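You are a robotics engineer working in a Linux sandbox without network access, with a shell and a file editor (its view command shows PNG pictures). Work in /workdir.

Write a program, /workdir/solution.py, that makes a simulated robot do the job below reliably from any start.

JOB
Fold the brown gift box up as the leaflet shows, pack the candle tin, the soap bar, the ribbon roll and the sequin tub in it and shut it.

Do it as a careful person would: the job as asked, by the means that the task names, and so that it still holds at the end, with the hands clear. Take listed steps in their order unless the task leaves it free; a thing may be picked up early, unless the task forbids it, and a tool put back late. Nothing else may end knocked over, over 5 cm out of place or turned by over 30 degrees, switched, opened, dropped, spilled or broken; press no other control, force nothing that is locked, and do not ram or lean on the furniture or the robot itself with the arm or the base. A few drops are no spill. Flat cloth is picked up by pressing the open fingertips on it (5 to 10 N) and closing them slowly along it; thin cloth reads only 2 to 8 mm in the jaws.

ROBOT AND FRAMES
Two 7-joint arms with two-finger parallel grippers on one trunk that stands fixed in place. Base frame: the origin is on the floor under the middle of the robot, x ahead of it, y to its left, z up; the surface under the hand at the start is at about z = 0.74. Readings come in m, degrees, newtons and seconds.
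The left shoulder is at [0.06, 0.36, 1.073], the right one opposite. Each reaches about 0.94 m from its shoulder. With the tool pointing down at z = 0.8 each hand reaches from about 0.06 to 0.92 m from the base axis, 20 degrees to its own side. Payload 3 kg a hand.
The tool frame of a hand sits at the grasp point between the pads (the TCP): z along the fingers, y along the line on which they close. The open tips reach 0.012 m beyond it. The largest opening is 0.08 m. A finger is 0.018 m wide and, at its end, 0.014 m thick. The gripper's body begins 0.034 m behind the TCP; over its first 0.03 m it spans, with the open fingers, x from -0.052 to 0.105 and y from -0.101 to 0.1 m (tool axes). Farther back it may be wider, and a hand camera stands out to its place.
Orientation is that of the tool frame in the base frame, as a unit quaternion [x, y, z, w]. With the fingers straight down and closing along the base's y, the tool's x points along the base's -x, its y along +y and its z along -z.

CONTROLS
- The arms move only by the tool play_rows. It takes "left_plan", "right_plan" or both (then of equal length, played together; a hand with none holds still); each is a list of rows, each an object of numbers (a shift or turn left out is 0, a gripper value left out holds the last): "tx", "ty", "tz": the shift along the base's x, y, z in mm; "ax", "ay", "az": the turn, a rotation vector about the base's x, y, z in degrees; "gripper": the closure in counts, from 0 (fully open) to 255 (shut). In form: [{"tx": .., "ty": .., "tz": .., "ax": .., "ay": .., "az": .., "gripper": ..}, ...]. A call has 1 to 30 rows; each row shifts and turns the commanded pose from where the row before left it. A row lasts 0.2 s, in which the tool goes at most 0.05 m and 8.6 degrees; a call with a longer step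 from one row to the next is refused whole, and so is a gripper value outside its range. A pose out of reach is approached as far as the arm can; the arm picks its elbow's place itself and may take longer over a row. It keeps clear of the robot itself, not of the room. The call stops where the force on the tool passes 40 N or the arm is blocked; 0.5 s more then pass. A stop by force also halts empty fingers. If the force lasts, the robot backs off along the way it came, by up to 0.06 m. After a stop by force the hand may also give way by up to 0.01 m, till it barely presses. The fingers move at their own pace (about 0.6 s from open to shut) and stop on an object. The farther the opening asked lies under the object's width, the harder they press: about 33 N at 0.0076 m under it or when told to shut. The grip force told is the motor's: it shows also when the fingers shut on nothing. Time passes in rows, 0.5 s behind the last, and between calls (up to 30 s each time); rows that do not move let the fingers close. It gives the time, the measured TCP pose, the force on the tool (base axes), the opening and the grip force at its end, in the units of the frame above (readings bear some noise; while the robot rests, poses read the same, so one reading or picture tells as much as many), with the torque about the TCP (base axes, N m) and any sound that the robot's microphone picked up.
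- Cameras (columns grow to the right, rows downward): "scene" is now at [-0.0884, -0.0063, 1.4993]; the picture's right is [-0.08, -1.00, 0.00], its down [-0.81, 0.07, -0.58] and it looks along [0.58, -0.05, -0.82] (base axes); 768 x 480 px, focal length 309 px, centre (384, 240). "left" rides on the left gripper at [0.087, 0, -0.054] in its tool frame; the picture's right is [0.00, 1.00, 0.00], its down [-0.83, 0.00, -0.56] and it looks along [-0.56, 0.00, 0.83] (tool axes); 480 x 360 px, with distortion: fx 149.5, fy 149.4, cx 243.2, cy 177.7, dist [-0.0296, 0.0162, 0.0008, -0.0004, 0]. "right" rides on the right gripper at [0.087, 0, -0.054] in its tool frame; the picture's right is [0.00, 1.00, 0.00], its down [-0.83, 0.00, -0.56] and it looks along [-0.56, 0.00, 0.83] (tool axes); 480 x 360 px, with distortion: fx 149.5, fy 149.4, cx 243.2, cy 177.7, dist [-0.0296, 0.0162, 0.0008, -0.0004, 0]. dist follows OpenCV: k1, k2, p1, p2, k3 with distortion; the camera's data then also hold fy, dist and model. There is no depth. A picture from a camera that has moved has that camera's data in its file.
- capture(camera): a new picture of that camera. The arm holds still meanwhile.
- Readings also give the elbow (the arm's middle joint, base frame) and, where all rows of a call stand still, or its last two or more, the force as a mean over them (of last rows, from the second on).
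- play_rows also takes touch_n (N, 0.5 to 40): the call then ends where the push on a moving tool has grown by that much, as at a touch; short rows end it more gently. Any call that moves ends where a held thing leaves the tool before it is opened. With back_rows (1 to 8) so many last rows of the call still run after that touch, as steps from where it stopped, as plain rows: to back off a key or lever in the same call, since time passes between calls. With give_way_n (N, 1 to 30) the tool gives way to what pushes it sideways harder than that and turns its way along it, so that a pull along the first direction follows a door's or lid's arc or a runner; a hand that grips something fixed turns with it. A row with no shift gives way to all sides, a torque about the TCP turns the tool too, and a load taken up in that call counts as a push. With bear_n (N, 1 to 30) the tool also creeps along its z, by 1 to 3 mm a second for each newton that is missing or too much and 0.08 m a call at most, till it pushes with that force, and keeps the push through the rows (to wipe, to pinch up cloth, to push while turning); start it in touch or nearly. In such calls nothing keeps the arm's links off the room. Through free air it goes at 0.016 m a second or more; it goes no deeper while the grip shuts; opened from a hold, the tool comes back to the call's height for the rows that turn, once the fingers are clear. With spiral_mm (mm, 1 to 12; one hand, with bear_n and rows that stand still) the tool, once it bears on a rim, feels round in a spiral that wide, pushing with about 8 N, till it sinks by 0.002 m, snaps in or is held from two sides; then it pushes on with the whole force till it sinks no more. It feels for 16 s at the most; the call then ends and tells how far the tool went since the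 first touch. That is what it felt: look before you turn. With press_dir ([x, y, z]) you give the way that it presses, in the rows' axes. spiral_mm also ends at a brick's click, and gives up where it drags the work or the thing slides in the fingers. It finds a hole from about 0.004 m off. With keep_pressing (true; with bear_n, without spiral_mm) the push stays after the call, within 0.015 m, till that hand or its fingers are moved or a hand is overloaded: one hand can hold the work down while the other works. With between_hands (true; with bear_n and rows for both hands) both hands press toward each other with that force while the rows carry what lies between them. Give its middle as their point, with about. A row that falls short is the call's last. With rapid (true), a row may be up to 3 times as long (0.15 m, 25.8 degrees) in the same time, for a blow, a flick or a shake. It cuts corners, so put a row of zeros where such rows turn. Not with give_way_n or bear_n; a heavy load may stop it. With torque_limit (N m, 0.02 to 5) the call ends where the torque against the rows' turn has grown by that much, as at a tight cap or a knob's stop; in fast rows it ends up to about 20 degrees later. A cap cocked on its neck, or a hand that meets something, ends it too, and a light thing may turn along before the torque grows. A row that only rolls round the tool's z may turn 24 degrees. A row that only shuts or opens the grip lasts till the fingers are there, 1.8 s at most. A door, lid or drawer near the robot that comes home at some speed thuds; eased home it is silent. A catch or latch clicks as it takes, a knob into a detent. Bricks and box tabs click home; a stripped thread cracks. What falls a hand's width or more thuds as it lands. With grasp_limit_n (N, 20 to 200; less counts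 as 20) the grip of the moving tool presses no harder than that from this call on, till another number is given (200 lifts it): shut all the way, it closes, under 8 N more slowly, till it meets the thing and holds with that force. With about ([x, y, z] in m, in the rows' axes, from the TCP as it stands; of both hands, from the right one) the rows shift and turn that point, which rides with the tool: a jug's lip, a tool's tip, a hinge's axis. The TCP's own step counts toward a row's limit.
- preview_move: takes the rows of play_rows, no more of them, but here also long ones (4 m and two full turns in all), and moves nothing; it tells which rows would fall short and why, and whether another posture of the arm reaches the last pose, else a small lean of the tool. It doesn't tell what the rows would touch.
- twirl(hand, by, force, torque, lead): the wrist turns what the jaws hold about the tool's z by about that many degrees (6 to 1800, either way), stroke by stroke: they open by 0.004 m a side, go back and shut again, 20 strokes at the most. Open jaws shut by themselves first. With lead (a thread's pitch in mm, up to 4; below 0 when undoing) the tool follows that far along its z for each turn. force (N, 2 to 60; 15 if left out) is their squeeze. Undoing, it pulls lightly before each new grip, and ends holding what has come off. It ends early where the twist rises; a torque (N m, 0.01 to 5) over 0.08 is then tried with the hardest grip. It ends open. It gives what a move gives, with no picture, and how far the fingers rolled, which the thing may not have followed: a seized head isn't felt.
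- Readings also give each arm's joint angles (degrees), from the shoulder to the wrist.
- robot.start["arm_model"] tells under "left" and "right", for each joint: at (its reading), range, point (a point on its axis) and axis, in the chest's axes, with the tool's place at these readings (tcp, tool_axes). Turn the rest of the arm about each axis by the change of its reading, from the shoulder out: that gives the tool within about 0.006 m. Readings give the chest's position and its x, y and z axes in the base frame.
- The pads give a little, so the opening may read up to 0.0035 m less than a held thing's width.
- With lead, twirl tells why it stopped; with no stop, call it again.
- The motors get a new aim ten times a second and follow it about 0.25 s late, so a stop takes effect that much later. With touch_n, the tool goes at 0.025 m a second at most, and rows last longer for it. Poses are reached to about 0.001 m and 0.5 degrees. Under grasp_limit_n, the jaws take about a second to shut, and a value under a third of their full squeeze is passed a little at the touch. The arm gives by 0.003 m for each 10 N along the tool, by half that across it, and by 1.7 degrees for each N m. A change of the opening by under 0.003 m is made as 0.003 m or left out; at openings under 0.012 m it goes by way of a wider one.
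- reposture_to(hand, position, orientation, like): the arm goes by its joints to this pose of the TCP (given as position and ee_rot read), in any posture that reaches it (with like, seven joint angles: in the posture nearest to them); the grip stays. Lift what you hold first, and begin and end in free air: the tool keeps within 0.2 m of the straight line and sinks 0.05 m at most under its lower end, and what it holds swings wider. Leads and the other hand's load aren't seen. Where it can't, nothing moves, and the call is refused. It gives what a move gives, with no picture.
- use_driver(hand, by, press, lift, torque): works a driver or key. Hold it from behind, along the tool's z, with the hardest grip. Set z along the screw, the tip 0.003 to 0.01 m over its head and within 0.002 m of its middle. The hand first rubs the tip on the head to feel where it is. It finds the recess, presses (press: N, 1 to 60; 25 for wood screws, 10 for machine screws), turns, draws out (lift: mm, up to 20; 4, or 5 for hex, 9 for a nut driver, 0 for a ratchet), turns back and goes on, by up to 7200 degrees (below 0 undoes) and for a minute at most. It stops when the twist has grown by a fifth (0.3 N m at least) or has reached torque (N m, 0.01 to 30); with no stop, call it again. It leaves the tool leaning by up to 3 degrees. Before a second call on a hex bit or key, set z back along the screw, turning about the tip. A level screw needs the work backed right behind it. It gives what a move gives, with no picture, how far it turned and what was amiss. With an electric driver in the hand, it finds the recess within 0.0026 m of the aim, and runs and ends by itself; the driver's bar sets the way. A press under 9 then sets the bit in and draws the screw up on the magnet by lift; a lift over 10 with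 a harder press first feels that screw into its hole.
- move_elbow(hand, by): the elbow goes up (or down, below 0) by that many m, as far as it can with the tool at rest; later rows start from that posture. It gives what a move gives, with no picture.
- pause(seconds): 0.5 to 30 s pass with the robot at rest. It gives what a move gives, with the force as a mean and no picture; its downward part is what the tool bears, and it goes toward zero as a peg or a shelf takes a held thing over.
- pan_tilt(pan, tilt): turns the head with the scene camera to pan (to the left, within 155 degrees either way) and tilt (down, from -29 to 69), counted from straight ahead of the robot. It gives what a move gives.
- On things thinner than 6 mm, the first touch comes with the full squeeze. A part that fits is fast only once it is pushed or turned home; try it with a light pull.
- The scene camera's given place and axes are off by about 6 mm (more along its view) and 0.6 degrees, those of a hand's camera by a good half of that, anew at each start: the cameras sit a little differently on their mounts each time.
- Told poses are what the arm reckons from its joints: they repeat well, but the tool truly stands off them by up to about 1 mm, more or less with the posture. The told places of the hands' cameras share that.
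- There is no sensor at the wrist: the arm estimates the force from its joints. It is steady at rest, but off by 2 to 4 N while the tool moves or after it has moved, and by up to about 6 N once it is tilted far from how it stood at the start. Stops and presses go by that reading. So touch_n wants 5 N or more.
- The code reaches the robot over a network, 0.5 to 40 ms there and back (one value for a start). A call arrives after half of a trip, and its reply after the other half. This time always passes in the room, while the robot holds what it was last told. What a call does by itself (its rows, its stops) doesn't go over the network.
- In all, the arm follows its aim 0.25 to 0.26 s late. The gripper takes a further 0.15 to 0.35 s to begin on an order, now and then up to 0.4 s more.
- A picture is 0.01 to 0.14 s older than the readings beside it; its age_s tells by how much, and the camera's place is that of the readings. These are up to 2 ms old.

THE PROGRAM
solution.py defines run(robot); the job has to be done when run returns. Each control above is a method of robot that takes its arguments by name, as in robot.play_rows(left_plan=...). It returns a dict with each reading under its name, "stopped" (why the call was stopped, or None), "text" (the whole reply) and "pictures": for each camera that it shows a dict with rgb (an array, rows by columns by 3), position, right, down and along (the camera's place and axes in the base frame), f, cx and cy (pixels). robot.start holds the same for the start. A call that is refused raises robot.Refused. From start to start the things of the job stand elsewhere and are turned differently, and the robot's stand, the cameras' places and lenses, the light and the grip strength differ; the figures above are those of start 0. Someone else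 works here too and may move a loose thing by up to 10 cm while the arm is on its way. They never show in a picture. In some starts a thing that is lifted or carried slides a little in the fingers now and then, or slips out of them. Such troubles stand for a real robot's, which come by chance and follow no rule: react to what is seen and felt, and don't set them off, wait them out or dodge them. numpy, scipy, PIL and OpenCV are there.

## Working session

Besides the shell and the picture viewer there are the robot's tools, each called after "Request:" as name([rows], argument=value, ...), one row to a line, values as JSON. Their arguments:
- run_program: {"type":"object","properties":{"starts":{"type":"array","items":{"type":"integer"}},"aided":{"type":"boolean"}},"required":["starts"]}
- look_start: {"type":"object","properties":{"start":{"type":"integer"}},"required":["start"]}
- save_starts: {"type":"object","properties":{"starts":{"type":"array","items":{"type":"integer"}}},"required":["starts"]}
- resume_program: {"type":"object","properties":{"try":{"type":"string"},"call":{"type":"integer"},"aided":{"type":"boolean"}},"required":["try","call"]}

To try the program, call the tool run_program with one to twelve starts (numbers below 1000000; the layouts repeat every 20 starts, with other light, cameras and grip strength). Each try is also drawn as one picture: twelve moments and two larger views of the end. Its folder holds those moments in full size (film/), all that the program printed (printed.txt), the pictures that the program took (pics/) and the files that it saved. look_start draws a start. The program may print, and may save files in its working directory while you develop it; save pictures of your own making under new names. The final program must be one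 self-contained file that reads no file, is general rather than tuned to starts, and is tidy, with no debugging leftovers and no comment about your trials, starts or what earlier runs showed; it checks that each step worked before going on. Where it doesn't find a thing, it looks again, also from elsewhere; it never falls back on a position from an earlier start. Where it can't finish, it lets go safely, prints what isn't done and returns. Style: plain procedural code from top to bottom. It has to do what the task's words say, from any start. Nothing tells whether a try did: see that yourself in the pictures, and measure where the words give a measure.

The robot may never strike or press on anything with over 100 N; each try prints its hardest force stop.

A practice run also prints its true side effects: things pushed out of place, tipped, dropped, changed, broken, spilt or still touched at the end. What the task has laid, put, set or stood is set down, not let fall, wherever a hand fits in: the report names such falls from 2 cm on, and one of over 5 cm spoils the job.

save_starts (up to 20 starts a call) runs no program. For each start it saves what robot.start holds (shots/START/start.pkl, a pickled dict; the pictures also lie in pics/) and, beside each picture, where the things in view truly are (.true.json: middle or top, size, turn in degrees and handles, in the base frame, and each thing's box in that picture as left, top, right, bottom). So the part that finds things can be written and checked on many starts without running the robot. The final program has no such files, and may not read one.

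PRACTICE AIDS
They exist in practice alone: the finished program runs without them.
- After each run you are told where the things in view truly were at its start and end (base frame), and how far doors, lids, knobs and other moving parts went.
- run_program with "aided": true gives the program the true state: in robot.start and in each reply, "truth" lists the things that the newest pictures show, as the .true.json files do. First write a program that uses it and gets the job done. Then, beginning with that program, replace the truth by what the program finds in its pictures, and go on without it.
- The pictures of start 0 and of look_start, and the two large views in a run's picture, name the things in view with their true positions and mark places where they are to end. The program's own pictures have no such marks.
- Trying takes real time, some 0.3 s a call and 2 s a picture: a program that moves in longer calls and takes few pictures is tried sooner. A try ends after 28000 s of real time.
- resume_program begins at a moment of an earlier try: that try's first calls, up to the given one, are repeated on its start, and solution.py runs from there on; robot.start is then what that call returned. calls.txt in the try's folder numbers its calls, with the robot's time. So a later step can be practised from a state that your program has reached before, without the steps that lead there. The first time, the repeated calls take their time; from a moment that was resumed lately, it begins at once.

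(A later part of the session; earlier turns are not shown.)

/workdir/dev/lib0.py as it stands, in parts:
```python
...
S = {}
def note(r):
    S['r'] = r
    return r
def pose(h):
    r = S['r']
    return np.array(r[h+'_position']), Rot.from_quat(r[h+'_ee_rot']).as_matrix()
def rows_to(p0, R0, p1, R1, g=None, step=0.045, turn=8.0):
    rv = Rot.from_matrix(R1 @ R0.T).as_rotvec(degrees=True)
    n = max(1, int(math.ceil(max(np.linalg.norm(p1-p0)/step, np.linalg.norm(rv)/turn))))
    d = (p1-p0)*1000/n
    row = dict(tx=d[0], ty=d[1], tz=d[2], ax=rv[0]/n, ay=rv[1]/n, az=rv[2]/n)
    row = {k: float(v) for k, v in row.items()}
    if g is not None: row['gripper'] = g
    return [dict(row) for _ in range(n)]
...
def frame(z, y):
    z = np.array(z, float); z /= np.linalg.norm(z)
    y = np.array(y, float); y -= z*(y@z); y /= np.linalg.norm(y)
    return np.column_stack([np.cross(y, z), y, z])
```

View /workdir/pics/a.png

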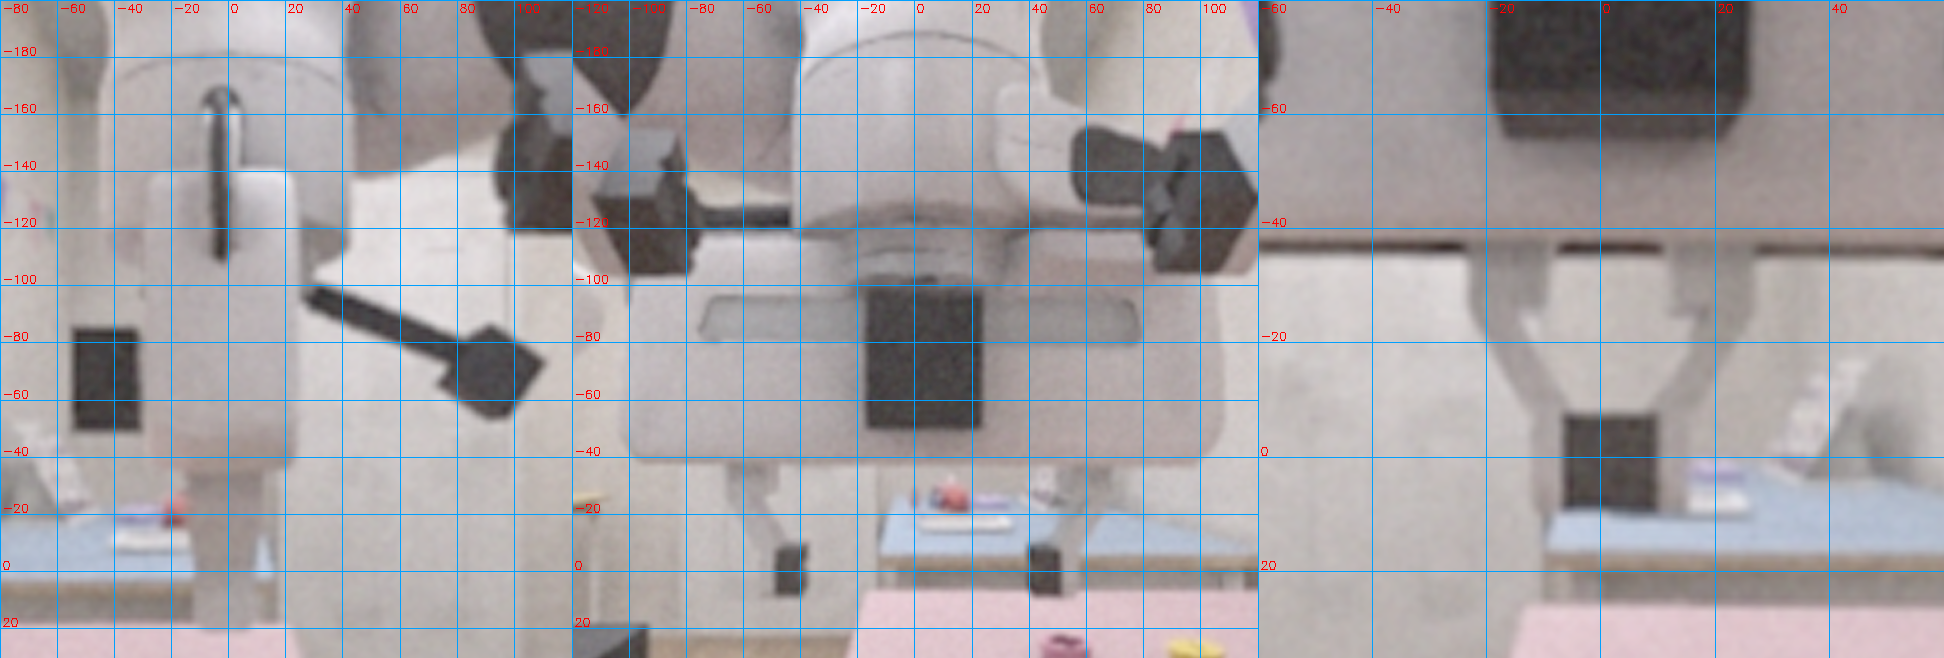

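```bash
cd /workdir && cat > dev/lib1.py <<'EOF'
CMD = {}
def cpose(h):
    return CMD.get(h) or pose(h)
def path(robot, h, pts, g=None, step=0.045, turn=8.0, **kw):
    p0, R0 = cpose(h)
    rows = []
    for p, R in pts:
        p = np.array(p, float)
        rows += rows_to(p0, R0, p, R, g, step, turn); p0, R0 = p, R
    CMD[h] = (p0, R0)
    for i in range(0, len(rows), 30):
        r = note(robot.play_rows(**{h+'_plan': rows[i:i+30]}, **kw))
        if r['stopped']:
            print('STOP', r['stopped']); CMD.pop(h); break
    return r
def box_from_truth(T):
    T = {t['name'].replace('brown gift box', '').strip(): t for t in T}
    M = {'front wall': (0,-92), 'wall top': (0,-145), 'inner wall': (0,-152), 'back wall': (0,91.3), 'lid': (0,144.4), 'lid flap': (0,317.2)}
    A = [(0,0)]+[M[k] for k in M if k in T]; B = [T['']['centre'][:2]]+[T[k]['pivot'][:2] for k in M if k in T]
    A = np.array(A)@[1,1j]/1000; B = np.array(B)@[1,1j]
    w = np.sum((B-B.mean())*np.conj(A-A.mean())); w /= abs(w)
    o = B.mean()-w*A.mean()
    S['o'] = np.array([o.real, o.imag, 0.74]); S['R'] = Rot.from_euler('z', np.angle(w)).as_matrix()
def B(x, y, z): return S['o'] + S['R'] @ np.array([x, y, z])/1000
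def inB(p): return np.round(S['R'].T @ (np.array(p)-S['o'])*1000, 1)
def ang(r=None):
    r = r or S['r']
    return {t['name'].replace('brown gift box ', ''): t['now'] for t in r['truth'] if 'now' in t and abs(t['now'])>0.4}
def rep(tag, h):
    r = S['r']
    b = [t for t in r['truth'] if t['name']=='brown gift box']
    print(tag, r['time'], inB(r[h+'_position']), r[h+'_force'], ang(), [(inB(t['centre']).tolist(), t['yaw'], t['tilt']) for t in b])
EOF
cat dev/lib0.py dev/lib1.py > solution.py; cat >> solution.py <<'EOF'
def run(robot):
    note(robot.start)
    box_from_truth(robot.start['truth'])
    D = S['R'] @ frame([0,0,-1],[0,1,0])
    Z = lambda a: Rot.from_euler('z', a, degrees=True).as_matrix() @ D
    path(robot, 'right', [(B(170,-150,200), Z(90)), (B(170,-150,200), Z(180))], g=255)
    print(S['r']['right_joint angles'])
    path(robot, 'left', [(B(-60,10,150), D), (B(-60,10,25), D)])
    note(robot.play_rows(left_plan=[{}]*10, bear_n=15, keep_pressing=True)); CMD.pop('left')
    print(S['r']['text'][:260]); rep('hold', 'left')
    path(robot, 'right', [(B(170,0,100), Z(180)), (B(170,0,20), Z(180))])
    rep('above', 'right')
    for c in ('scene','left','right'):
        r = robot.capture(camera=c); print([t['name'] for t in r['truth']])
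    for z in (14,13,12,11,10,9,8):
        path(robot, 'right', [(B(170,0,z), Z(180))]); rep(f'z{z}', 'right')
        if abs(S['r']['right_force'][2])>7: break
    z0 = z + 0.3*abs(S['r']['right_force'][2]) + 0.3
    path(robot, 'right', [(B(170,0,z0), Z(180))]); rep(f'z0 {z0}', 'right')
    for x in range(163,150,-1):
        path(robot, 'right', [(B(x,0,z0), Z(180))]); rep(f'x{x}', 'right')
        if abs(S['r']['right_force'][0])>7: break
    L = 52.5
    for a in range(5,55,5):
        t = math.radians(a)
        path(robot, 'right', [(B(x-L*(1-math.cos(t)),0,z0+L*math.sin(t)), Z(180))]); rep(f'a{a}', 'right')
        if a in (20,50): robot.capture(camera='left'); robot.capture(camera='right')
    zt = z0+L*math.sin(t)
    path(robot, 'right', [(B(170,0,zt), Z(180))]); rep('released', 'right')
    note(robot.pause(seconds=5)); rep('later', 'right')
EOF
```

```text
(no output)
```

Request:
run_program(starts=[8], aided=true)

```text
start 8: the program ran to its end; ended at 40 s after 38 calls; force stops 0; side effects: fair box is still touched; picture: runs/004_start8/film.png
truly, at the start (base frame, m): brown gift box middle [0.542, -0.087, 0.741], turned -1.0 degrees; candle tin middle [0.615, -0.406, 0.753], turned -20.0 degrees; brown gift box inside top [0.542, -0.085, 0.743], turned -1.0 degrees; soap bar middle [0.544, -0.508, 0.752], turned -123.0 degrees; ribbon roll middle [0.587, 0.372, 0.75], turned 12.0 degrees; sequin tub middle [0.688, 0.34, 0.752], turned -95.0 degrees; brown gift box lid flap middle [0.548, 0.253, 0.741], turned to 0.0 degrees (shut 90.0, open 0.0); brown gift box lid middle [0.546, 0.144, 0.741], turned to 0.0 degrees (shut 90.0, open 0.0); brown gift box inner wall middle [0.54, -0.264, 0.741], turned to -0.0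 degrees (shut 90.0, open 0.0); brown gift box left lid wing middle [0.433, 0.15, 0.741], turned to 0.0 degrees (shut 90.0, open 0.0); brown gift box wall top middle [0.54, -0.235, 0.741], turned to -0.0 degrees (shut 90.0, open 0.0); brown gift box front wall middle [0.541, -0.205, 0.741], turned to -0.0 degrees (shut 90.0, open 0.0); brown gift box right lid wing middle [0.659, 0.146, 0.741], turned to 0.0 degrees (shut 90.0, open 0.0); brown gift box back wall middle [0.544, 0.031, 0.741], turned to -0.0 degrees (shut 90.0, open 0.0); brown gift box left front ear middle [0.418, -0.202, 0.741], turned to -0.0 degrees (shut 90.0, open 0.0); brown gift box right front ear middle [0.664, -0.206, 0.741], turned to -0.0 degrees (shut 90.0, open 0.0)
truly, at the end (base frame, m): brown gift box middle [0.542, -0.088, 0.741], turned -1.0 degrees; candle tin middle [0.615, -0.406, 0.753], turned -20.0 degrees; brown gift box inside top [0.542, -0.086, 0.743], turned -1.0 degrees; soap bar middle [0.544, -0.508, 0.752], turned -123.0 degrees; ribbon roll middle [0.587, 0.372, 0.75], turned 12.0 degrees; sequin tub middle [0.688, 0.34, 0.752], turned -95.0 degrees; brown gift box left side middle [0.419, -0.085, 0.742], turned to 0.0 degrees (shut 90.0, open 0.0); brown gift box right side middle [0.665, -0.091, 0.742], turned to 0.7 degrees (shut 90.0, open 0.0); brown gift box back wall middle [0.545, 0.03, 0.741], turned to 0.0 degrees (shut 90.0, open 0.0); brown gift box left back ear middle [0.422, 0.032, 0.742], turned to 0.0 degrees (shut 90.0, open 0.0); brown gift box right back ear middle [0.668, 0.027, 0.742], turned to 0.0 degrees (shut 90.0, open 0.0); brown gift box right front ear middle [0.662, -0.208, 0.742], turned to 0.0 degrees (shut 90.0, open 0.0); brown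 gift box front wall middle [0.539, -0.206, 0.742], turned to 0.0 degrees (shut 90.0, open 0.0); brown gift box left front ear middle [0.416, -0.203, 0.742], turned to 0.0 degrees (shut 90.0, open 0.0); brown gift box wall top middle [0.539, -0.236, 0.742], turned to -0.0 degrees (shut 90.0, open 0.0); brown gift box inner wall middle [0.538, -0.266, 0.742], turned to -0.0 degrees (shut 90.0, open 0.0)
truly, parts that move: brown gift box lid flap turns from 90 (shut) to 0 (open) degrees: 0 at the start, 0 to 0 on the way, 0 at the end; brown gift box lid turns from 90 (shut) to 0 (open) degrees: 0 at the start, 0 to 0 on the way, 0 at the end; brown gift box inner wall turns from 90 (shut) to 0 (open) degrees: -0 at the start, -0 to -0 on the way, -0 at the end; brown gift box left lid wing turns from 90 (shut) to 0 (open) degrees: 0 at the start, 0 to 0 on the way, 0 at the end; brown gift box wall top turns from 90 (shut) to 0 (open) degrees: -0 at the start, -0 to -0 on the way, -0 at the end; brown gift box front wall turns from 90 (shut) to 0 (open) degrees: -0 at the start, -0 to -0 on the way, 0 at the end; brown gift box right lid wing turns from 90 (shut) to 0 (open) degrees: 0 at the start, 0 to 0 on the way, 0 at the end; brown gift box back wall turns from 90 (shut) to 0 (open) degrees: -0 at the start, -0 to -0 on the way, 0 at the end
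front wall', 'brown gift box left front ear', 'brown gift box wall top', 'brown gift box inner wall']
z14 14.2 [169.1   0.3  14.6] [0.5, -0.1, 0.0] {} [([0.6, -0.7, 1.0], -1.0, 0)]
z13 14.9 [169.4   0.4  13. ] [0.1, -1.0, 0.5] {} [([0.6, -0.7, 1.0], -1.0, 0)]
z12 15.6 [169.3   0.4  12.9] [0.2, -0.8, 0.9] {} [([0.6, -0.7, 1.0], -1.0, 0)]
z11 16.3 [169.3   0.4  12.9] [-0.7, -1.6, 3.8] {} [([0.6, -0.7, 1.0], -1.0, 0)]
z10 17.1 [169.3   0.4  12.9] [-1.4, -2.0, 6.0] {} [([0.6, -0.7, 1.0], -1.0, 0)]
z9 17.8 [169.3   0.4  12.9] [-2.3, -2.1, 8.1] {} [([0.6, -0.7, 1.0], -1.0, 0)]
z0 11.73 18.5 [169.3   0.4  12.9] [0.4, -0.9, 2.6] {} [([0.6, -0.7, 1.0], -1.0, 0)]
x163 19.6 [162.7  -0.   12.5] [0.9, -1.4, 2.4] {} [([0.6, -0.7, 1.0], -1.0, 0)]
x162 20.3 [ 1.62e+02 -1.00e-01  1.26e+01] [2.0, -2.4, 3.1] {} [([0.6, -0.7, 1.0], -1.0, 0)]
x161 21.0 [161.1   0.4  12.5] [1.1, -1.2, 4.0] {} [([0.6, -0.7, 1.0], -1.0, 0)]
x160 21.7 [160.1   0.5  12.5] [1.9, -2.0, 3.2] {} [([0.6, -0.7, 1.0], -1.0, 0)]
x159 22.5 [158.8   0.9  12.6] [1.2, -0.9, 4.3] {} [([0.6, -0.7, 1.0], -1.0, 0)]
x158 23.2 [158.3  -0.2  12.5] [3.9, 0.2, 2.0] {} [([0.6, -1.7, 1.0], -1.0, 0)]
x157 23.9 [158.2  -0.4  12.5] [6.1, -0.8, 2.0] {} [([0.6, -1.7, 1.0], -1.0, 0)]
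x156 24.6 [157.6  -0.8  12.5] [7.5, -1.1, 0.5] {} [([-0.4, -1.7, 1.0], -1.0, 0)]
a5 25.4 [157.5  -1.4  16.2] [9.0, -0.4, -1.0] {'right side': 2.9} [([-0.4, -1.7, 1.0], -1.0, 0)]
a10 26.2 [154.1  -0.3  20.3] [1.2, -1.0, -0.5] {'right side': 0.7} [([-0.4, -1.7, 1.0], -1.0, 0)]
a15 27.0 [153.    0.4  25.3] [-1.1, -0.8, -0.4] {'right side': 0.7} [([-0.4, -1.7, 1.0], -1.0, 0)]
a20 27.7 [151.9   0.4  29.5] [-0.4, 0.0, 0.1] {'right side': 0.7} [([-0.4, -1.7, 1.0], -1.0, 0)]
a25 28.8 [150.5   0.2  33.8] [0.6, 0.4, 0.5] {'right side': 0.7} [([-0.4, -1.7, 1.0], -1.0, 0)]
a30 29.5 [148.2   0.4  37.6] [0.6, 0.3, 0.1] {'right side': 0.7} [([-0.4, -1.7, 1.0], -1.0, 0)]
a35 30.5 [146.2  -0.   41.6] [0.1, -0.5, 0.6] {'right side': 0.7} [([-0.4, -1.7, 1.0], -1.0, 0)]
a40 31.3 [142.5   0.3  45.9] [-0.1, -0.5, 0.3] {'right side': 0.7} [([-0.4, -1.7, 1.0], -1.0, 0)]
a45 32.3 [1.403e+02 1.000e-01 4.890e+01] [0.8, -1.2, 0.0] {'right side': 0.7} [([-0.4, -1.7, 1.0], -1.0, 0)]
a50 33.3 [137.   -0.3  51.3] [0.7, 0.0, 1.1] {'right side': 0.7} [([-0.4, -1.7, 1.0], -1.0, 0)]
released 34.1 [168.8   0.3  52.2] [-0.1, -0.5, 1.0] {'right side': 0.7} [([-0.4, -1.7, 1.0], -1.0, 0)]
later 39.6 [168.9  -0.   52. ] [-0.5, -0.8, 0.1] {'right side': 0.7} [([-0.4, -1.7, 1.0], -1.0, 0)]
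```

```bash
cd /workdir && cat runs/004*/printed.txt
```

```text
[-9.9, 29.3, 23.3, 100.2, -13.9, 53.2, -160.0]
time: 10.9
left_position: [0.4827, -0.0758, 0.7545]
left_ee_rot: [0.011, 1.0, 0.0, 0.001]
left_force: [-4.6, 5.2, 16.7]
left_mean force: [-3.38, 3.96, 12.06]
left_still pressing with: 15
left_torque: [-0.05, -0.06, 0.14]
left_gripper_width: 0.08
left_grasp_for
hold 10.9 [-59.9   9.4  14.5] [-4.6, 5.2, 16.7] {} [([0.6, -0.7, 1.0], -1.0, 0)]
above 13.4 [169.3   0.2  20. ] [-0.6, -1.1, -0.5] {} [([0.6, -0.7, 1.0], -1.0, 0)]
['brown gift box', 'candle tin', 'brown gift box inside', 'soap bar', 'ribbon roll', 'sequin tub', 'brown gift box right side', 'brown gift box left side', 'brown gift box back wall', 'brown gift box left back ear', 'brown gift box right back ear', 'brown gift box right front ear', 'brown gift box front wall', 'brown gift box left front ear', 'brown gift box wall top', 'brown gift box inner wall']
['brown gift box', 'candle tin', 'brown gift box inside', 'soap bar', 'ribbon roll', 'sequin tub', 'brown gift box right side', 'brown gift box left side', 'brown gift box back wall', 'brown gift box left back ear', 'brown gift box right back ear', 'brown gift box right front ear', 'brown gift box front wall', 'brown gift box left front ear', 'brown gift box wall top', 'brown gift box inner wall']
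['brown gift box', 'candle tin', 'brown gift box inside', 'soap bar', 'ribbon roll', 'sequin tub', 'brown gift box right side', 'brown gift box left side', 'brown gift box back wall', 'brown gift box left back ear', 'brown gift box right back ear', 'brown gift box right front ear', 'brown gift box front wall', 'brown gift box left front ear', 'brown gift box wall top', 'brown gift box inner wall']
z14 14.2 [169.1   0.3  14.6] [0.5, -0.1, 0.0] {} [([0.6, -0.7, 1.0], -1.0, 0)]
z13 14.9 [169.4   0.4  13. ] [0.1, -1.0, 0.5] {} [([0.6, -0.7, 1.0], -1.0, 0)]
z12 15.6 [169.3   0.4  12.9] [0.2, -0.8, 0.9] {} [([0.6, -0.7, 1.0], -1.0, 0)]
z11 16.3 [169.3   0.4  12.9] [-0.7, -1.6, 3.8] {} [([0.6, -0.7, 1.0], -1.0, 0)]
z10 17.1 [169.3   0.4  12.9] [-1.4, -2.0, 6.0] {} [([0.6, -0.7, 1.0], -1.0, 0)]
z9 17.8 [169.3   0.4  12.9] [-2.3, -2.1, 8.1] {} [([0.6, -0.7, 1.0], -1.0, 0)]
z0 11.73 18.5 [169.3   0.4  12.9] [0.4, -0.9, 2.6] {} [([0.6, -0.7, 1.0], -1.0, 0)]
x163 19.6 [162.7  -0.   12.5] [0.9, -1.4, 2.4] {} [([0.6, -0.7, 1.0], -1.0, 0)]
x162 20.3 [ 1.62e+02 -1.00e-01  1.26e+01] [2.0, -2.4, 3.1] {} [([0.6, -0.7, 1.0], -1.0, 0)]
x161 21.0 [161.1   0.4  12.5] [1.1, -1.2, 4.0] {} [([0.6, -0.7, 1.0], -1.0, 0)]
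x160 21.7 [160.1   0.5  12.5] [1.9, -2.0, 3.2] {} [([0.6, -0.7, 1.0], -1.0, 0)]
x159 22.5 [158.8   0.9  12.6] [1.2, -0.9, 4.3] {} [([0.6, -0.7, 1.0], -1.0, 0)]
x158 23.2 [158.3  -0.2  12.5] [3.9, 0.2, 2.0] {} [([0.6, -1.7, 1.0], -1.0, 0)]
x157 23.9 [158.2  -0.4  12.5] [6.1, -0.8, 2.0] {} [([0.6, -1.7, 1.0], -1.0, 0)]
x156 24.6 [157.6  -0.8  12.5] [7.5, -1.1, 0.5] {} [([-0.4, -1.7, 1.0], -1.0, 0)]
a5 25.4 [157.5  -1.4  16.2] [9.0, -0.4, -1.0] {'right side': 2.9} [([-0.4, -1.7, 1.0], -1.0, 0)]
a10 26.2 [154.1  -0.3  20.3] [1.2, -1.0, -0.5] {'right side': 0.7} [([-0.4, -1.7, 1.0], -1.0, 0)]
a15 27.0 [153.    0.4  25.3] [-1.1, -0.8, -0.4] {'right side': 0.7} [([-0.4, -1.7, 1.0], -1.0, 0)]
a20 27.7 [151.9   0.4  29.5] [-0.4, 0.0, 0.1] {'right side': 0.7} [([-0.4, -1.7, 1.0], -1.0, 0)]
a25 28.8 [150.5   0.2  33.8] [0.6, 0.4, 0.5] {'right side': 0.7} [([-0.4, -1.7, 1.0], -1.0, 0)]
a30 29.5 [148.2   0.4  37.6] [0.6, 0.3, 0.1] {'right side': 0.7} [([-0.4, -1.7, 1.0], -1.0, 0)]
a35 30.5 [146.2  -0.   41.6] [0.1, -0.5, 0.6] {'right side': 0.7} [([-0.4, -1.7, 1.0], -1.0, 0)]
a40 31.3 [142.5   0.3  45.9] [-0.1, -0.5, 0.3] {'right side': 0.7} [([-0.4, -1.7, 1.0], -1.0, 0)]
a45 32.3 [1.403e+02 1.000e-01 4.890e+01] [0.8, -1.2, 0.0] {'right side': 0.7} [([-0.4, -1.7, 1.0], -1.0, 0)]
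a50 33.3 [137.   -0.3  51.3] [0.7, 0.0, 1.1] {'right side': 0.7} [([-0.4, -1.7, 1.0], -1.0, 0)]
released 34.1 [168.8   0.3  52.2] [-0.1, -0.5, 1.0] {'right side': 0.7} [([-0.4, -1.7, 1.0], -1.0, 0)]
later 39.6 [168.9  -0.   52. ] [-0.5, -0.8, 0.1] {'right side': 0.7} [([-0.4, -1.7, 1.0], -1.0, 0)]
```

```bash
cd /workdir && cat >> dev/lib1.py <<'EOF'
np.set_printoptions(suppress=True, precision=2, linewidth=200)
_LOG = open('log.txt', 'w')
def print(*a):
    _LOG.write(' '.join(str(x) for x in a)+'\n'); _LOG.flush()
def rot(axis, a): return Rot.from_euler(axis, a, degrees=True).as_matrix()
EOF
cat > dev/last.sh <<'EOF'
#!/bin/bash
d=$(ls -d /workdir/runs/* | tail -1); echo $d; cat $d/log.txt
EOF
chmod +x dev/last.sh
cat dev/lib0.py dev/lib1.py > solution.py; cat >> solution.py <<'EOF'
def run(robot):
    note(robot.start)
    S['o']=np.array([0.46,-0.37,0.74]); S['R']=np.eye(3)
    D = frame([0,0,-1],[0,1,0])
    for ax, g, angs in (('y',255,(0,3,6,10,15,20,30,45,60,-3,-6,-10,-20)), ('x',255,(3,6,10,15,20,-10,-20)), ('x',0,(3,10,20,30,38))):
        for a in angs:
            R = D @ rot(ax, a)
            w = 14 + (40 if g==0 else 0)
            pts = np.array([[x,y,12] for x in (-9,9) for y in (-w,w)])
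            h = -(pts@R.T)[:,2].min()
            path(robot, 'right', [(B(0,0,h+20), R), (B(0,0,h+3), R)], g=g)
            f0 = S['r']['right_force'][2]
            path(robot, 'right', [(B(0,0,h-9), R)], step=0.001, touch_n=7)
            p, Rm = pose('right')
            n = Rm.T @ [0,0,-1]
            print(ax, g, a, 'n', np.round(n,4).tolist(), 'h', inB(p)[2], 'box', round((pts@n).max(),2), 'df', round(S['r']['right_force'][2]-f0,1))
            path(robot, 'right', [(B(0,0,h+25), R)], g=g)
EOF
```

```text
(no output)
```

Request:
run_program(starts=[8])

```text
start 8: the program ran to its end; ended at 91 s after 75 calls; force stops 0; side effects: none; picture: runs/005_start8/film.png
truly, at the start (base frame, m): brown gift box middle [0.542, -0.087, 0.741], turned -1.0 degrees; candle tin middle [0.615, -0.406, 0.753], turned -20.0 degrees; brown gift box inside top [0.542, -0.085, 0.743], turned -1.0 degrees; soap bar middle [0.544, -0.508, 0.752], turned -123.0 degrees; ribbon roll middle [0.587, 0.372, 0.75], turned 12.0 degrees; sequin tub middle [0.688, 0.34, 0.752], turned -95.0 degrees; brown gift box lid flap middle [0.548, 0.253, 0.741], turned to 0.0 degrees (shut 90.0, open 0.0); brown gift box lid middle [0.546, 0.144, 0.741], turned to 0.0 degrees (shut 90.0, open 0.0); brown gift box inner wall middle [0.54, -0.264, 0.741], turned to -0.0 degrees (shut 90.0, open 0.0); brown gift box left lid wing middle [0.433, 0.15, 0.741], turned to 0.0 degrees (shut 90.0, open 0.0); brown gift box wall top middle [0.54, -0.235, 0.741], turned to -0.0 degrees (shut 90.0, open 0.0); brown gift box front wall middle [0.541, -0.205, 0.741], turned to -0.0 degrees (shut 90.0, open 0.0); brown gift box right lid wing middle [0.659, 0.146, 0.741],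 turned to 0.0 degrees (shut 90.0, open 0.0); brown gift box back wall middle [0.544, 0.031, 0.741], turned to -0.0 degrees (shut 90.0, open 0.0); brown gift box left front ear middle [0.418, -0.202, 0.741], turned to -0.0 degrees (shut 90.0, open 0.0); brown gift box right front ear middle [0.664, -0.206, 0.741], turned to -0.0 degrees (shut 90.0, open 0.0)
truly, at the end (base frame, m): brown gift box middle [0.542, -0.087, 0.741], turned -1.0 degrees; candle tin middle [0.615, -0.406, 0.753], turned -20.0 degrees; brown gift box inside top [0.542, -0.085, 0.743], turned -1.0 degrees; soap bar middle [0.544, -0.508, 0.752], turned -123.0 degrees; ribbon roll middle [0.587, 0.372, 0.75], turned 12.0 degrees; sequin tub middle [0.688, 0.34, 0.752], turned -95.0 degrees; brown gift box inner wall middle [0.54, -0.264, 0.741], turned to -0.0 degrees (shut 90.0, open 0.0); brown gift box wall top middle [0.54, -0.235, 0.741], turned to -0.0 degrees (shut 90.0, open 0.0); brown gift box left front ear middle [0.418, -0.202, 0.741], turned to -0.0 degrees (shut 90.0, open 0.0); brown gift box front wall middle [0.541, -0.205, 0.741], turned to -0.0 degrees (shut 90.0, open 0.0); brown gift box right front ear middle [0.664, -0.206, 0.741], turned to -0.0 degrees (shut 90.0, open 0.0); brown gift box left side middle [0.419, -0.085, 0.741], turned to 0.0 degrees (shut 90.0, open 0.0); brown gift box lid flap middle [0.548, 0.253, 0.741], turned to 0.0 degrees (shut 90.0, open 0.0); brown gift box lid middle [0.546, 0.144, 0.741], turned to 0.0 degrees (shut 90.0, open 0.0); brown gift box left lid wing middle [0.433, 0.15, 0.741], turned to 0.0 degrees (shut 90.0, open 0.0); brown gift box right lid wing middle [0.659, 0.146, 0.741], turned to 0.0 degrees (shut 90.0, open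 0.0)
truly, parts that move: brown gift box lid flap turns from 90 (shut) to 0 (open) degrees: 0 at the start, 0 to 0 on the way, 0 at the end; brown gift box lid turns from 90 (shut) to 0 (open) degrees: 0 at the start, 0 to 0 on the way, 0 at the end; brown gift box inner wall turns from 90 (shut) to 0 (open) degrees: -0 at the start, -0 to -0 on the way, -0 at the end; brown gift box left lid wing turns from 90 (shut) to 0 (open) degrees: 0 at the start, 0 to 0 on the way, 0 at the end; brown gift box wall top turns from 90 (shut) to 0 (open) degrees: -0 at the start, -0 to -0 on the way, -0 at the end; brown gift box front wall turns from 90 (shut) to 0 (open) degrees: -0 at the start, -0 to -0 on the way, -0 at the end; brown gift box right lid wing turns from 90 (shut) to 0 (open) degrees: 0 at the start, 0 to 0 on the way, 0 at the end; brown gift box back wall turns from 90 (shut) to 0 (open) degrees: -0 at the start, -0 to -0 on the way, -0 at the end
```

```bash
cd /workdir && dev/last.sh | grep -v STOP; dev/last.sh | grep STOP | head -2
```

```text
/workdir/runs/005_start8
y 255 0 n [-0.004, 0.0, 1.0] h 12.7 box 12.04 df -0.1
y 255 3 n [-0.046, 0.002, 0.9989] h 12.7 box 12.43 df 0.8
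y 255 6 n [-0.1099, -0.002, 0.9939] h 13.4 box 12.94 df -0.4
y 255 10 n [-0.1694, 0.0, 0.9855] h 13.8 box 13.35 df -0.5
y 255 15 n [-0.2618, 0.002, 0.9651] h 14.5 box 13.97 df -0.2
y 255 20 n [-0.3426, -0.0039, 0.9395] h 14.8 box 14.41 df 0.9
y 255 30 n [-0.4948, -0.0005, 0.869] h 15.4 box 14.89 df -1.0
y 255 45 n [-0.7119, 0.0052, 0.7023] h 15.4 box 14.91 df 0.1
y 255 60 n [-0.8518, 0.001, 0.5238] h 21.5 box 13.97 df -16.4
y 255 -3 n [0.024, 0.004, 0.9997] h 12.8 box 12.27 df -0.5
y 255 -6 n [0.1018, 0.0021, 0.9948] h 13.5 box 12.88 df 0.3
y 255 -10 n [0.1773, -0.0018, 0.9842] h 14.0 box 13.43 df 0.3
y 255 -20 n [0.3445, -0.0007, 0.9388] h 14.9 box 14.38 df 1.2
x 255 3 n [-0.002, 0.048, 0.9988] h 13.3 box 12.68 df -0.3
x 255 6 n [0.002, 0.1038, 0.9946] h 14.1 box 13.41 df -0.5
x 255 10 n [-0.002, 0.1773, 0.9842] h 14.9 box 14.31 df 0.6
x 255 15 n [0.0037, 0.2538, 0.9672] h 15.7 box 15.19 df 0.9
x 255 20 n [-0.0023, 0.3426, 0.9395] h 16.6 box 16.09 df 0.4
x 255 -10 n [-0.0023, -0.1694, 0.9855] h 14.9 box 14.22 df 0.1
x 255 -20 n [0.0003, -0.3426, 0.9395] h 16.4 box 16.07 df -1.6
x 0 3 n [0.0, 0.048, 0.9988] h 15.1 box 14.58 df 1.2
x 0 10 n [-0.0002, 0.1734, 0.9849] h 22.1 box 21.18 df -0.1
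x 0 20 n [0.002, 0.3448, 0.9387] h 30.6 box 29.9 df 0.9
x 0 30 n [-0.0014, 0.5003, 0.8659] h 38.1 box 37.42 df 0.2
x 0 38 n [-0.0012, 0.6146, 0.7889] h 43.3 box 42.66 df 1.1
STOP stopped in row 7 (right hand): the force on the tool changed by as much as was asked; the commanded pose now lies on the row's line, as far along as the tool got
STOP stopped in row 7 (right hand): the force on the tool changed by as much as was asked; the commanded pose now lies on the row's line, as far along as the tool got
```

```bash
cd /workdir && cat dev/lib0.py dev/lib1.py > solution.py; cat >> solution.py <<'EOF'
def run(robot):
    note(robot.start)
    box_from_truth(robot.start['truth'])
    D = S['R'] @ frame([0,0,-1],[0,1,0])
    Z = lambda a: Rot.from_euler('z', a, degrees=True).as_matrix() @ D
    path(robot, 'right', [(B(170,-150,200), Z(90)), (B(170,-150,200), Z(180))], g=255)
    path(robot, 'left', [(B(-60,10,150), D), (B(-60,10,20), D)])
    note(robot.play_rows(left_plan=[{}]*5, bear_n=20, keep_pressing=True)); CMD.pop('left')
    rep('hold', 'left')
    path(robot, 'right', [(B(170,0,100), Z(180)), (B(170,0,20), Z(180))])
    robot.capture(camera='scene')
    L = 53.5
    for x in (155.5, 154, 152.5):
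        z0 = 12
        path(robot, 'right', [(B(166,0,25), Z(180)), (B(166,0,z0), Z(180))], step=0.01); rep('down', 'right')
        path(robot, 'right', [(B(x,0,z0), Z(180))], step=0.003); rep('in', 'right')
        pts = [(B(x-L*(1-math.cos(t)),0,z0+L*math.sin(t)), Z(180)) for t in np.radians([3,8,15,22,30])]
        path(robot, 'right', pts); rep('up', 'right')
        if ang().get('right side',0) > 15: break
    else:
        return
    note(robot.pause(seconds=3)); rep('later', 'right')
    path(robot, 'right', [(B(170,0,40), Z(180))]); rep('released', 'right')
    note(robot.pause(seconds=5)); rep('later', 'right')
    robot.capture(camera='left')
    for a in (45, 60, 75, 90, 105, 120, 135):
        t = math.radians(a)
        R = S['R'] @ rot('y', 30) @ S['R'].T @ Z(180)
        c = R @ np.array([-9,0,12])/1000
        def at(t, r=40): return B(96.5+r*math.cos(t)+1.4*math.sin(t), 0, 1.4+r*math.sin(t)-1.4*math.cos(t))-c
        a0 = ang().get('right side',0)
        path(robot, 'right', [(B(165,0,40)-c, R), (B(165,0,10)-c, R)]); rep('under', 'right')
        path(robot, 'right', [(at(math.radians(u)), R) for u in np.linspace(15,a,8)]); rep(f'fold{a}', 'right')
        note(robot.pause(seconds=1)); rep('held', 'right')
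        path(robot, 'right', [(at(math.radians(u)), R) for u in np.linspace(a,15,5)]+[(B(165,0,10)-c, R)]); rep('released', 'right')
        note(robot.pause(seconds=5)); rep('later', 'right')
    note(robot.pause(seconds=30)); rep('later', 'right')
EOF
```

```text
(no output)
```

Request:
run_program(starts=[8], aided=true)

```text
start 8: the program ran to its end; ended at 28 s after 14 calls; force stops 0; side effects: fair box is still touched; picture: runs/006_start8/film.png
truly, at the start (base frame, m): brown gift box middle [0.542, -0.087, 0.741], turned -1.0 degrees; candle tin middle [0.615, -0.406, 0.753], turned -20.0 degrees; brown gift box inside top [0.542, -0.085, 0.743], turned -1.0 degrees; soap bar middle [0.544, -0.508, 0.752], turned -123.0 degrees; ribbon roll middle [0.587, 0.372, 0.75], turned 12.0 degrees; sequin tub middle [0.688, 0.34, 0.752], turned -95.0 degrees; brown gift box lid flap middle [0.548, 0.253, 0.741], turned to 0.0 degrees (shut 90.0, open 0.0); brown gift box lid middle [0.546, 0.144, 0.741], turned to 0.0 degrees (shut 90.0, open 0.0); brown gift box inner wall middle [0.54, -0.264, 0.741], turned to -0.0 degrees (shut 90.0, open 0.0); brown gift box left lid wing middle [0.433, 0.15, 0.741], turned to 0.0 degrees (shut 90.0, open 0.0); brown gift box wall top middle [0.54, -0.235, 0.741], turned to -0.0 degrees (shut 90.0, open 0.0); brown gift box front wall middle [0.541, -0.205, 0.741], turned to -0.0 degrees (shut 90.0, open 0.0); brown gift box right lid wing middle [0.659, 0.146, 0.741], turned to 0.0 degrees (shut 90.0, open 0.0); brown gift box back wall middle [0.544, 0.031, 0.741], turned to -0.0 degrees (shut 90.0, open 0.0); brown gift box left front ear middle [0.418, -0.202, 0.741], turned to -0.0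 degrees (shut 90.0, open 0.0); brown gift box right front ear middle [0.664, -0.206, 0.741], turned to -0.0 degrees (shut 90.0, open 0.0)
truly, at the end (base frame, m): brown gift box middle [0.541, -0.09, 0.741], turned -2.0 degrees; candle tin middle [0.615, -0.406, 0.753], turned -20.0 degrees; brown gift box inside top [0.541, -0.088, 0.743], turned -2.0 degrees; soap bar middle [0.544, -0.508, 0.752], turned -123.0 degrees; ribbon roll middle [0.587, 0.372, 0.75], turned 12.0 degrees; sequin tub middle [0.688, 0.34, 0.752], turned -95.0 degrees; brown gift box right side middle [0.664, -0.094, 0.742], turned to 0.7 degrees (shut 90.0, open 0.0); brown gift box left side middle [0.418, -0.086, 0.742], turned to 0.0 degrees (shut 90.0, open 0.0); brown gift box right back ear middle [0.668, 0.024, 0.742], turned to 0.0 degrees (shut 90.0, open 0.0); brown gift box back wall middle [0.545, 0.028, 0.741], turned to 0.0 degrees (shut 90.0, open 0.0); brown gift box left back ear middle [0.422, 0.032, 0.742], turned to 0.0 degrees (shut 90.0, open 0.0); brown gift box right front ear middle [0.66, -0.211, 0.742], turned to 0.0 degrees (shut 90.0, open 0.0); brown gift box front wall middle [0.537, -0.208, 0.742], turned to 0.0 degrees (shut 90.0, open 0.0); brown gift box left front ear middle [0.414, -0.203, 0.742], turned to 0.0 degrees (shut 90.0, open 0.0); brown gift box wall top middle [0.536, -0.238, 0.742], turned to -0.0 degrees (shut 90.0, open 0.0); brown gift box inner wall middle [0.535, -0.267, 0.742], turned to -0.0 degrees (shut 90.0, open 0.0)
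truly, parts that move: brown gift box lid flap turns from 90 (shut) to 0 (open) degrees: 0 at the start, 0 to 0 on the way, 0 at the end; brown gift box lid turns from 90 (shut) to 0 (open) degrees: 0 at the start, 0 to 0 on the way, 0 at the end; brown gift box inner wall turns from 90 (shut) to 0 (open) degrees: -0 at the start, -0 to -0 on the way, -0 at the end; brown gift box left lid wing turns from 90 (shut) to 0 (open) degrees: 0 at the start, 0 to 0 on the way, 0 at the end; brown gift box wall top turns from 90 (shut) to 0 (open) degrees: -0 at the start, -0 to -0 on the way, -0 at the end; brown gift box front wall turns from 90 (shut) to 0 (open) degrees: -0 at the start, -0 to -0 on the way, 0 at the end; brown gift box right lid wing turns from 90 (shut) to 0 (open) degrees: 0 at the start, 0 to 0 on the way, 0 at the end; brown gift box back wall turns from 90 (shut) to 0 (open) degrees: -0 at the start, -0 to -0 on the way, 0 at the end
```

```bash
cd /workdir && dev/last.sh
```

```text
/workdir/runs/006_start8
hold 9.8 [-59.7   9.3  14.3] [-5.2, 6.4, 19.4] {} [([0.6, -0.7, 1.0], -1.0, 0)]
down 14.4 [166.    0.3  12.5] [-0.7, -1.4, 3.4] {} [([0.6, -1.7, 1.0], -1.0, 0)]
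in 16.0 [158.6   0.1  12.7] [8.9, 0.8, 1.2] {} [([0.6, -1.7, 1.0], -1.0, 0)]
up 18.0 [147.3   0.2  38.6] [-0.9, -0.7, -0.8] {'right side': 0.5} [([-0.4, -1.7, 1.0], -1.0, 0)]
down 19.5 [165.3   0.5  12.5] [-1.2, -0.6, 3.4] {'right side': 0.5} [([-0.4, -1.7, 1.0], -1.0, 0)]
in 21.0 [157.7  -0.6  12.6] [11.1, 2.0, 2.5] {'right side': 0.5} [([-0.4, -1.7, 1.0], -1.0, 0)]
up 22.7 [146.1  -0.2  38.2] [-0.2, 0.6, 0.6] {} [([-0.4, -2.7, 1.0], -2.0, 0)]
down 24.2 [165.5   0.5  12.5] [-1.9, 0.2, 2.4] {} [([-0.4, -2.7, 1.0], -2.0, 0)]
in 25.8 [156.7  -1.   12.6] [14.8, 1.7, 1.5] {} [([-1.4, -2.8, 1.0], -2.0, 0)]
up 28.0 [145.6  -0.5  38.4] [0.1, -0.9, 0.3] {'right side': 0.7} [([-1.4, -3.8, 1.0], -2.0, 0)]
```

```bash
cd /workdir && cat dev/lib0.py dev/lib1.py > solution.py; cat >> solution.py <<'EOF'
def run(robot):
    note(robot.start)
    box_from_truth(robot.start['truth'])
    D = S['R'] @ frame([0,0,-1],[0,1,0])
    Z = lambda a, t=0: S['R'] @ rot('y', t) @ rot('z', a) @ frame([0,0,-1],[0,1,0])
    path(robot, 'right', [(B(170,-150,200), Z(90))], g=0)
    path(robot, 'left', [(B(-80,10,150), Z(0,-15)), (B(-80,10,23), Z(0,-15))])
    note(robot.play_rows(left_plan=[{}]*5, bear_n=15, keep_pressing=True, press_dir=[0,0,-1])); CMD.pop('left')
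    rep('hold', 'left')
    robot.capture(camera='scene')
    L = 53.5
    for name, R, c, g in (('pad', Z(90,3), (0,-40,12), 0), ('outer', Z(90,0), (0,14,12), 255), ('side', Z(180,0), (-9,0,12), 255), ('sidein', Z(180,-8), (-9,0,12), 255)):
        c = R @ np.array(c)/1000
        print(name, c)
        path(robot, 'right', [(B(156,0,60)-c, R)], g=g)
        path(robot, 'right', [(B(156,0,12)-c, R), (B(156,0,0)-c, R)], step=0.01); rep('down', 'right')
        x = 146.5
        path(robot, 'right', [(B(x,0,0)-c, R)], step=0.003); rep('in', 'right')
        for z in (1,2,3,4,5,6,7,8,10,13,16,20):
            path(robot, 'right', [(B(x-L+math.sqrt(L*L-z*z),0,z)-c, R)]); rep(f'{z}', 'right')
            if z>5 and ang().get('right side',0) < 2: break
        path(robot, 'right', [(B(156,0,25)-c, R), (B(156,0,60)-c, R)]); rep('off', 'right')
EOF
```

```text
(no output)
```

Request:
run_program(starts=[8], aided=true)

```text
start 8: the program ran to its end; ended at 57 s after 56 calls; force stops 1, the hardest at 60 N; side effects: fair box is still touched; picture: runs/007_start8/film.png
truly, at the start (base frame, m): brown gift box middle [0.542, -0.087, 0.741], turned -1.0 degrees; candle tin middle [0.615, -0.406, 0.753], turned -20.0 degrees; brown gift box inside top [0.542, -0.085, 0.743], turned -1.0 degrees; soap bar middle [0.544, -0.508, 0.752], turned -123.0 degrees; ribbon roll middle [0.587, 0.372, 0.75], turned 12.0 degrees; sequin tub middle [0.688, 0.34, 0.752], turned -95.0 degrees; brown gift box lid flap middle [0.548, 0.253, 0.741], turned to 0.0 degrees (shut 90.0, open 0.0); brown gift box lid middle [0.546, 0.144, 0.741], turned to 0.0 degrees (shut 90.0, open 0.0); brown gift box inner wall middle [0.54, -0.264, 0.741], turned to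 -0.0 degrees (shut 90.0, open 0.0); brown gift box left lid wing middle [0.433, 0.15, 0.741], turned to 0.0 degrees (shut 90.0, open 0.0); brown gift box wall top middle [0.54, -0.235, 0.741], turned to -0.0 degrees (shut 90.0, open 0.0); brown gift box front wall middle [0.541, -0.205, 0.741], turned to -0.0 degrees (shut 90.0, open 0.0); brown gift box right lid wing middle [0.659, 0.146, 0.741], turned to 0.0 degrees (shut 90.0, open 0.0); brown gift box back wall middle [0.544, 0.031, 0.741], turned to -0.0 degrees (shut 90.0, open 0.0); brown gift box left front ear middle [0.418, -0.202, 0.741], turned to -0.0 degrees (shut 90.0, open 0.0); brown gift box right front ear middle [0.664, -0.206, 0.741], turned to -0.0 degrees (shut 90.0, open 0.0)
truly, at the end (base frame, m): brown gift box middle [0.538, -0.088, 0.741], turned -1.0 degrees; candle tin middle [0.615, -0.406, 0.753], turned -20.0 degrees; brown gift box inside top [0.538, -0.086, 0.743], turned -1.0 degrees; soap bar middle [0.544, -0.508, 0.752], turned -123.0 degrees; ribbon roll middle [0.587, 0.372, 0.75], turned 12.0 degrees; sequin tub middle [0.688, 0.34, 0.752], turned -95.0 degrees; brown gift box left side middle [0.415, -0.085, 0.742], turned to 1.0 degrees (shut 90.0, open 0.0); brown gift box right side middle [0.661, -0.091, 0.742], turned to 0.7 degrees (shut 90.0, open 0.0); brown gift box left back ear middle [0.418, 0.033, 0.742], turned to 0.0 degrees (shut 90.0, open 0.0); brown gift box back wall middle [0.541, 0.03, 0.742], turned to 0.0 degrees (shut 90.0, open 0.0); brown gift box left front ear middle [0.412, -0.202, 0.742], turned to 0.0 degrees (shut 90.0, open 0.0); brown gift box right back ear middle [0.664, 0.026, 0.742], turned to 0.8 degrees (shut 90.0, open 0.0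); brown gift box right front ear middle [0.658, -0.209, 0.742], turned to 0.5 degrees (shut 90.0, open 0.0); brown gift box front wall middle [0.535, -0.206, 0.742], turned to 0.1 degrees (shut 90.0, open 0.0); brown gift box wall top middle [0.534, -0.236, 0.742], turned to -0.1 degrees (shut 90.0, open 0.0); brown gift box inner wall middle [0.534, -0.265, 0.742], turned to -0.0 degrees (shut 90.0, open 0.0)
truly, parts that move: brown gift box lid flap turns from 90 (shut) to 0 (open) degrees: 0 at the start, 0 to 0 on the way, 0 at the end; brown gift box lid turns from 90 (shut) to 0 (open) degrees: 0 at the start, 0 to 0 on the way, 0 at the end; brown gift box inner wall turns from 90 (shut) to 0 (open) degrees: -0 at the start, -0 to -0 on the way, -0 at the end; brown gift box left lid wing turns from 90 (shut) to 0 (open) degrees: 0 at the start, 0 to 0 on the way, 0 at the end; brown gift box wall top turns from 90 (shut) to 0 (open) degrees: -0 at the start, -0.1 to -0 on the way, -0.1 at the end; brown gift box front wall turns from 90 (shut) to 0 (open) degrees: -0 at the start, -0 to 0.5 on the way, 0.1 at the end; brown gift box right lid wing turns from 90 (shut) to 0 (open) degrees: 0 at the start, 0 to 0 on the way, 0 at the end; brown gift box back wall turns from 90 (shut) to 0 (open) degrees: -0 at the start, -0 to 1.2 on the way, 0 at the end
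```

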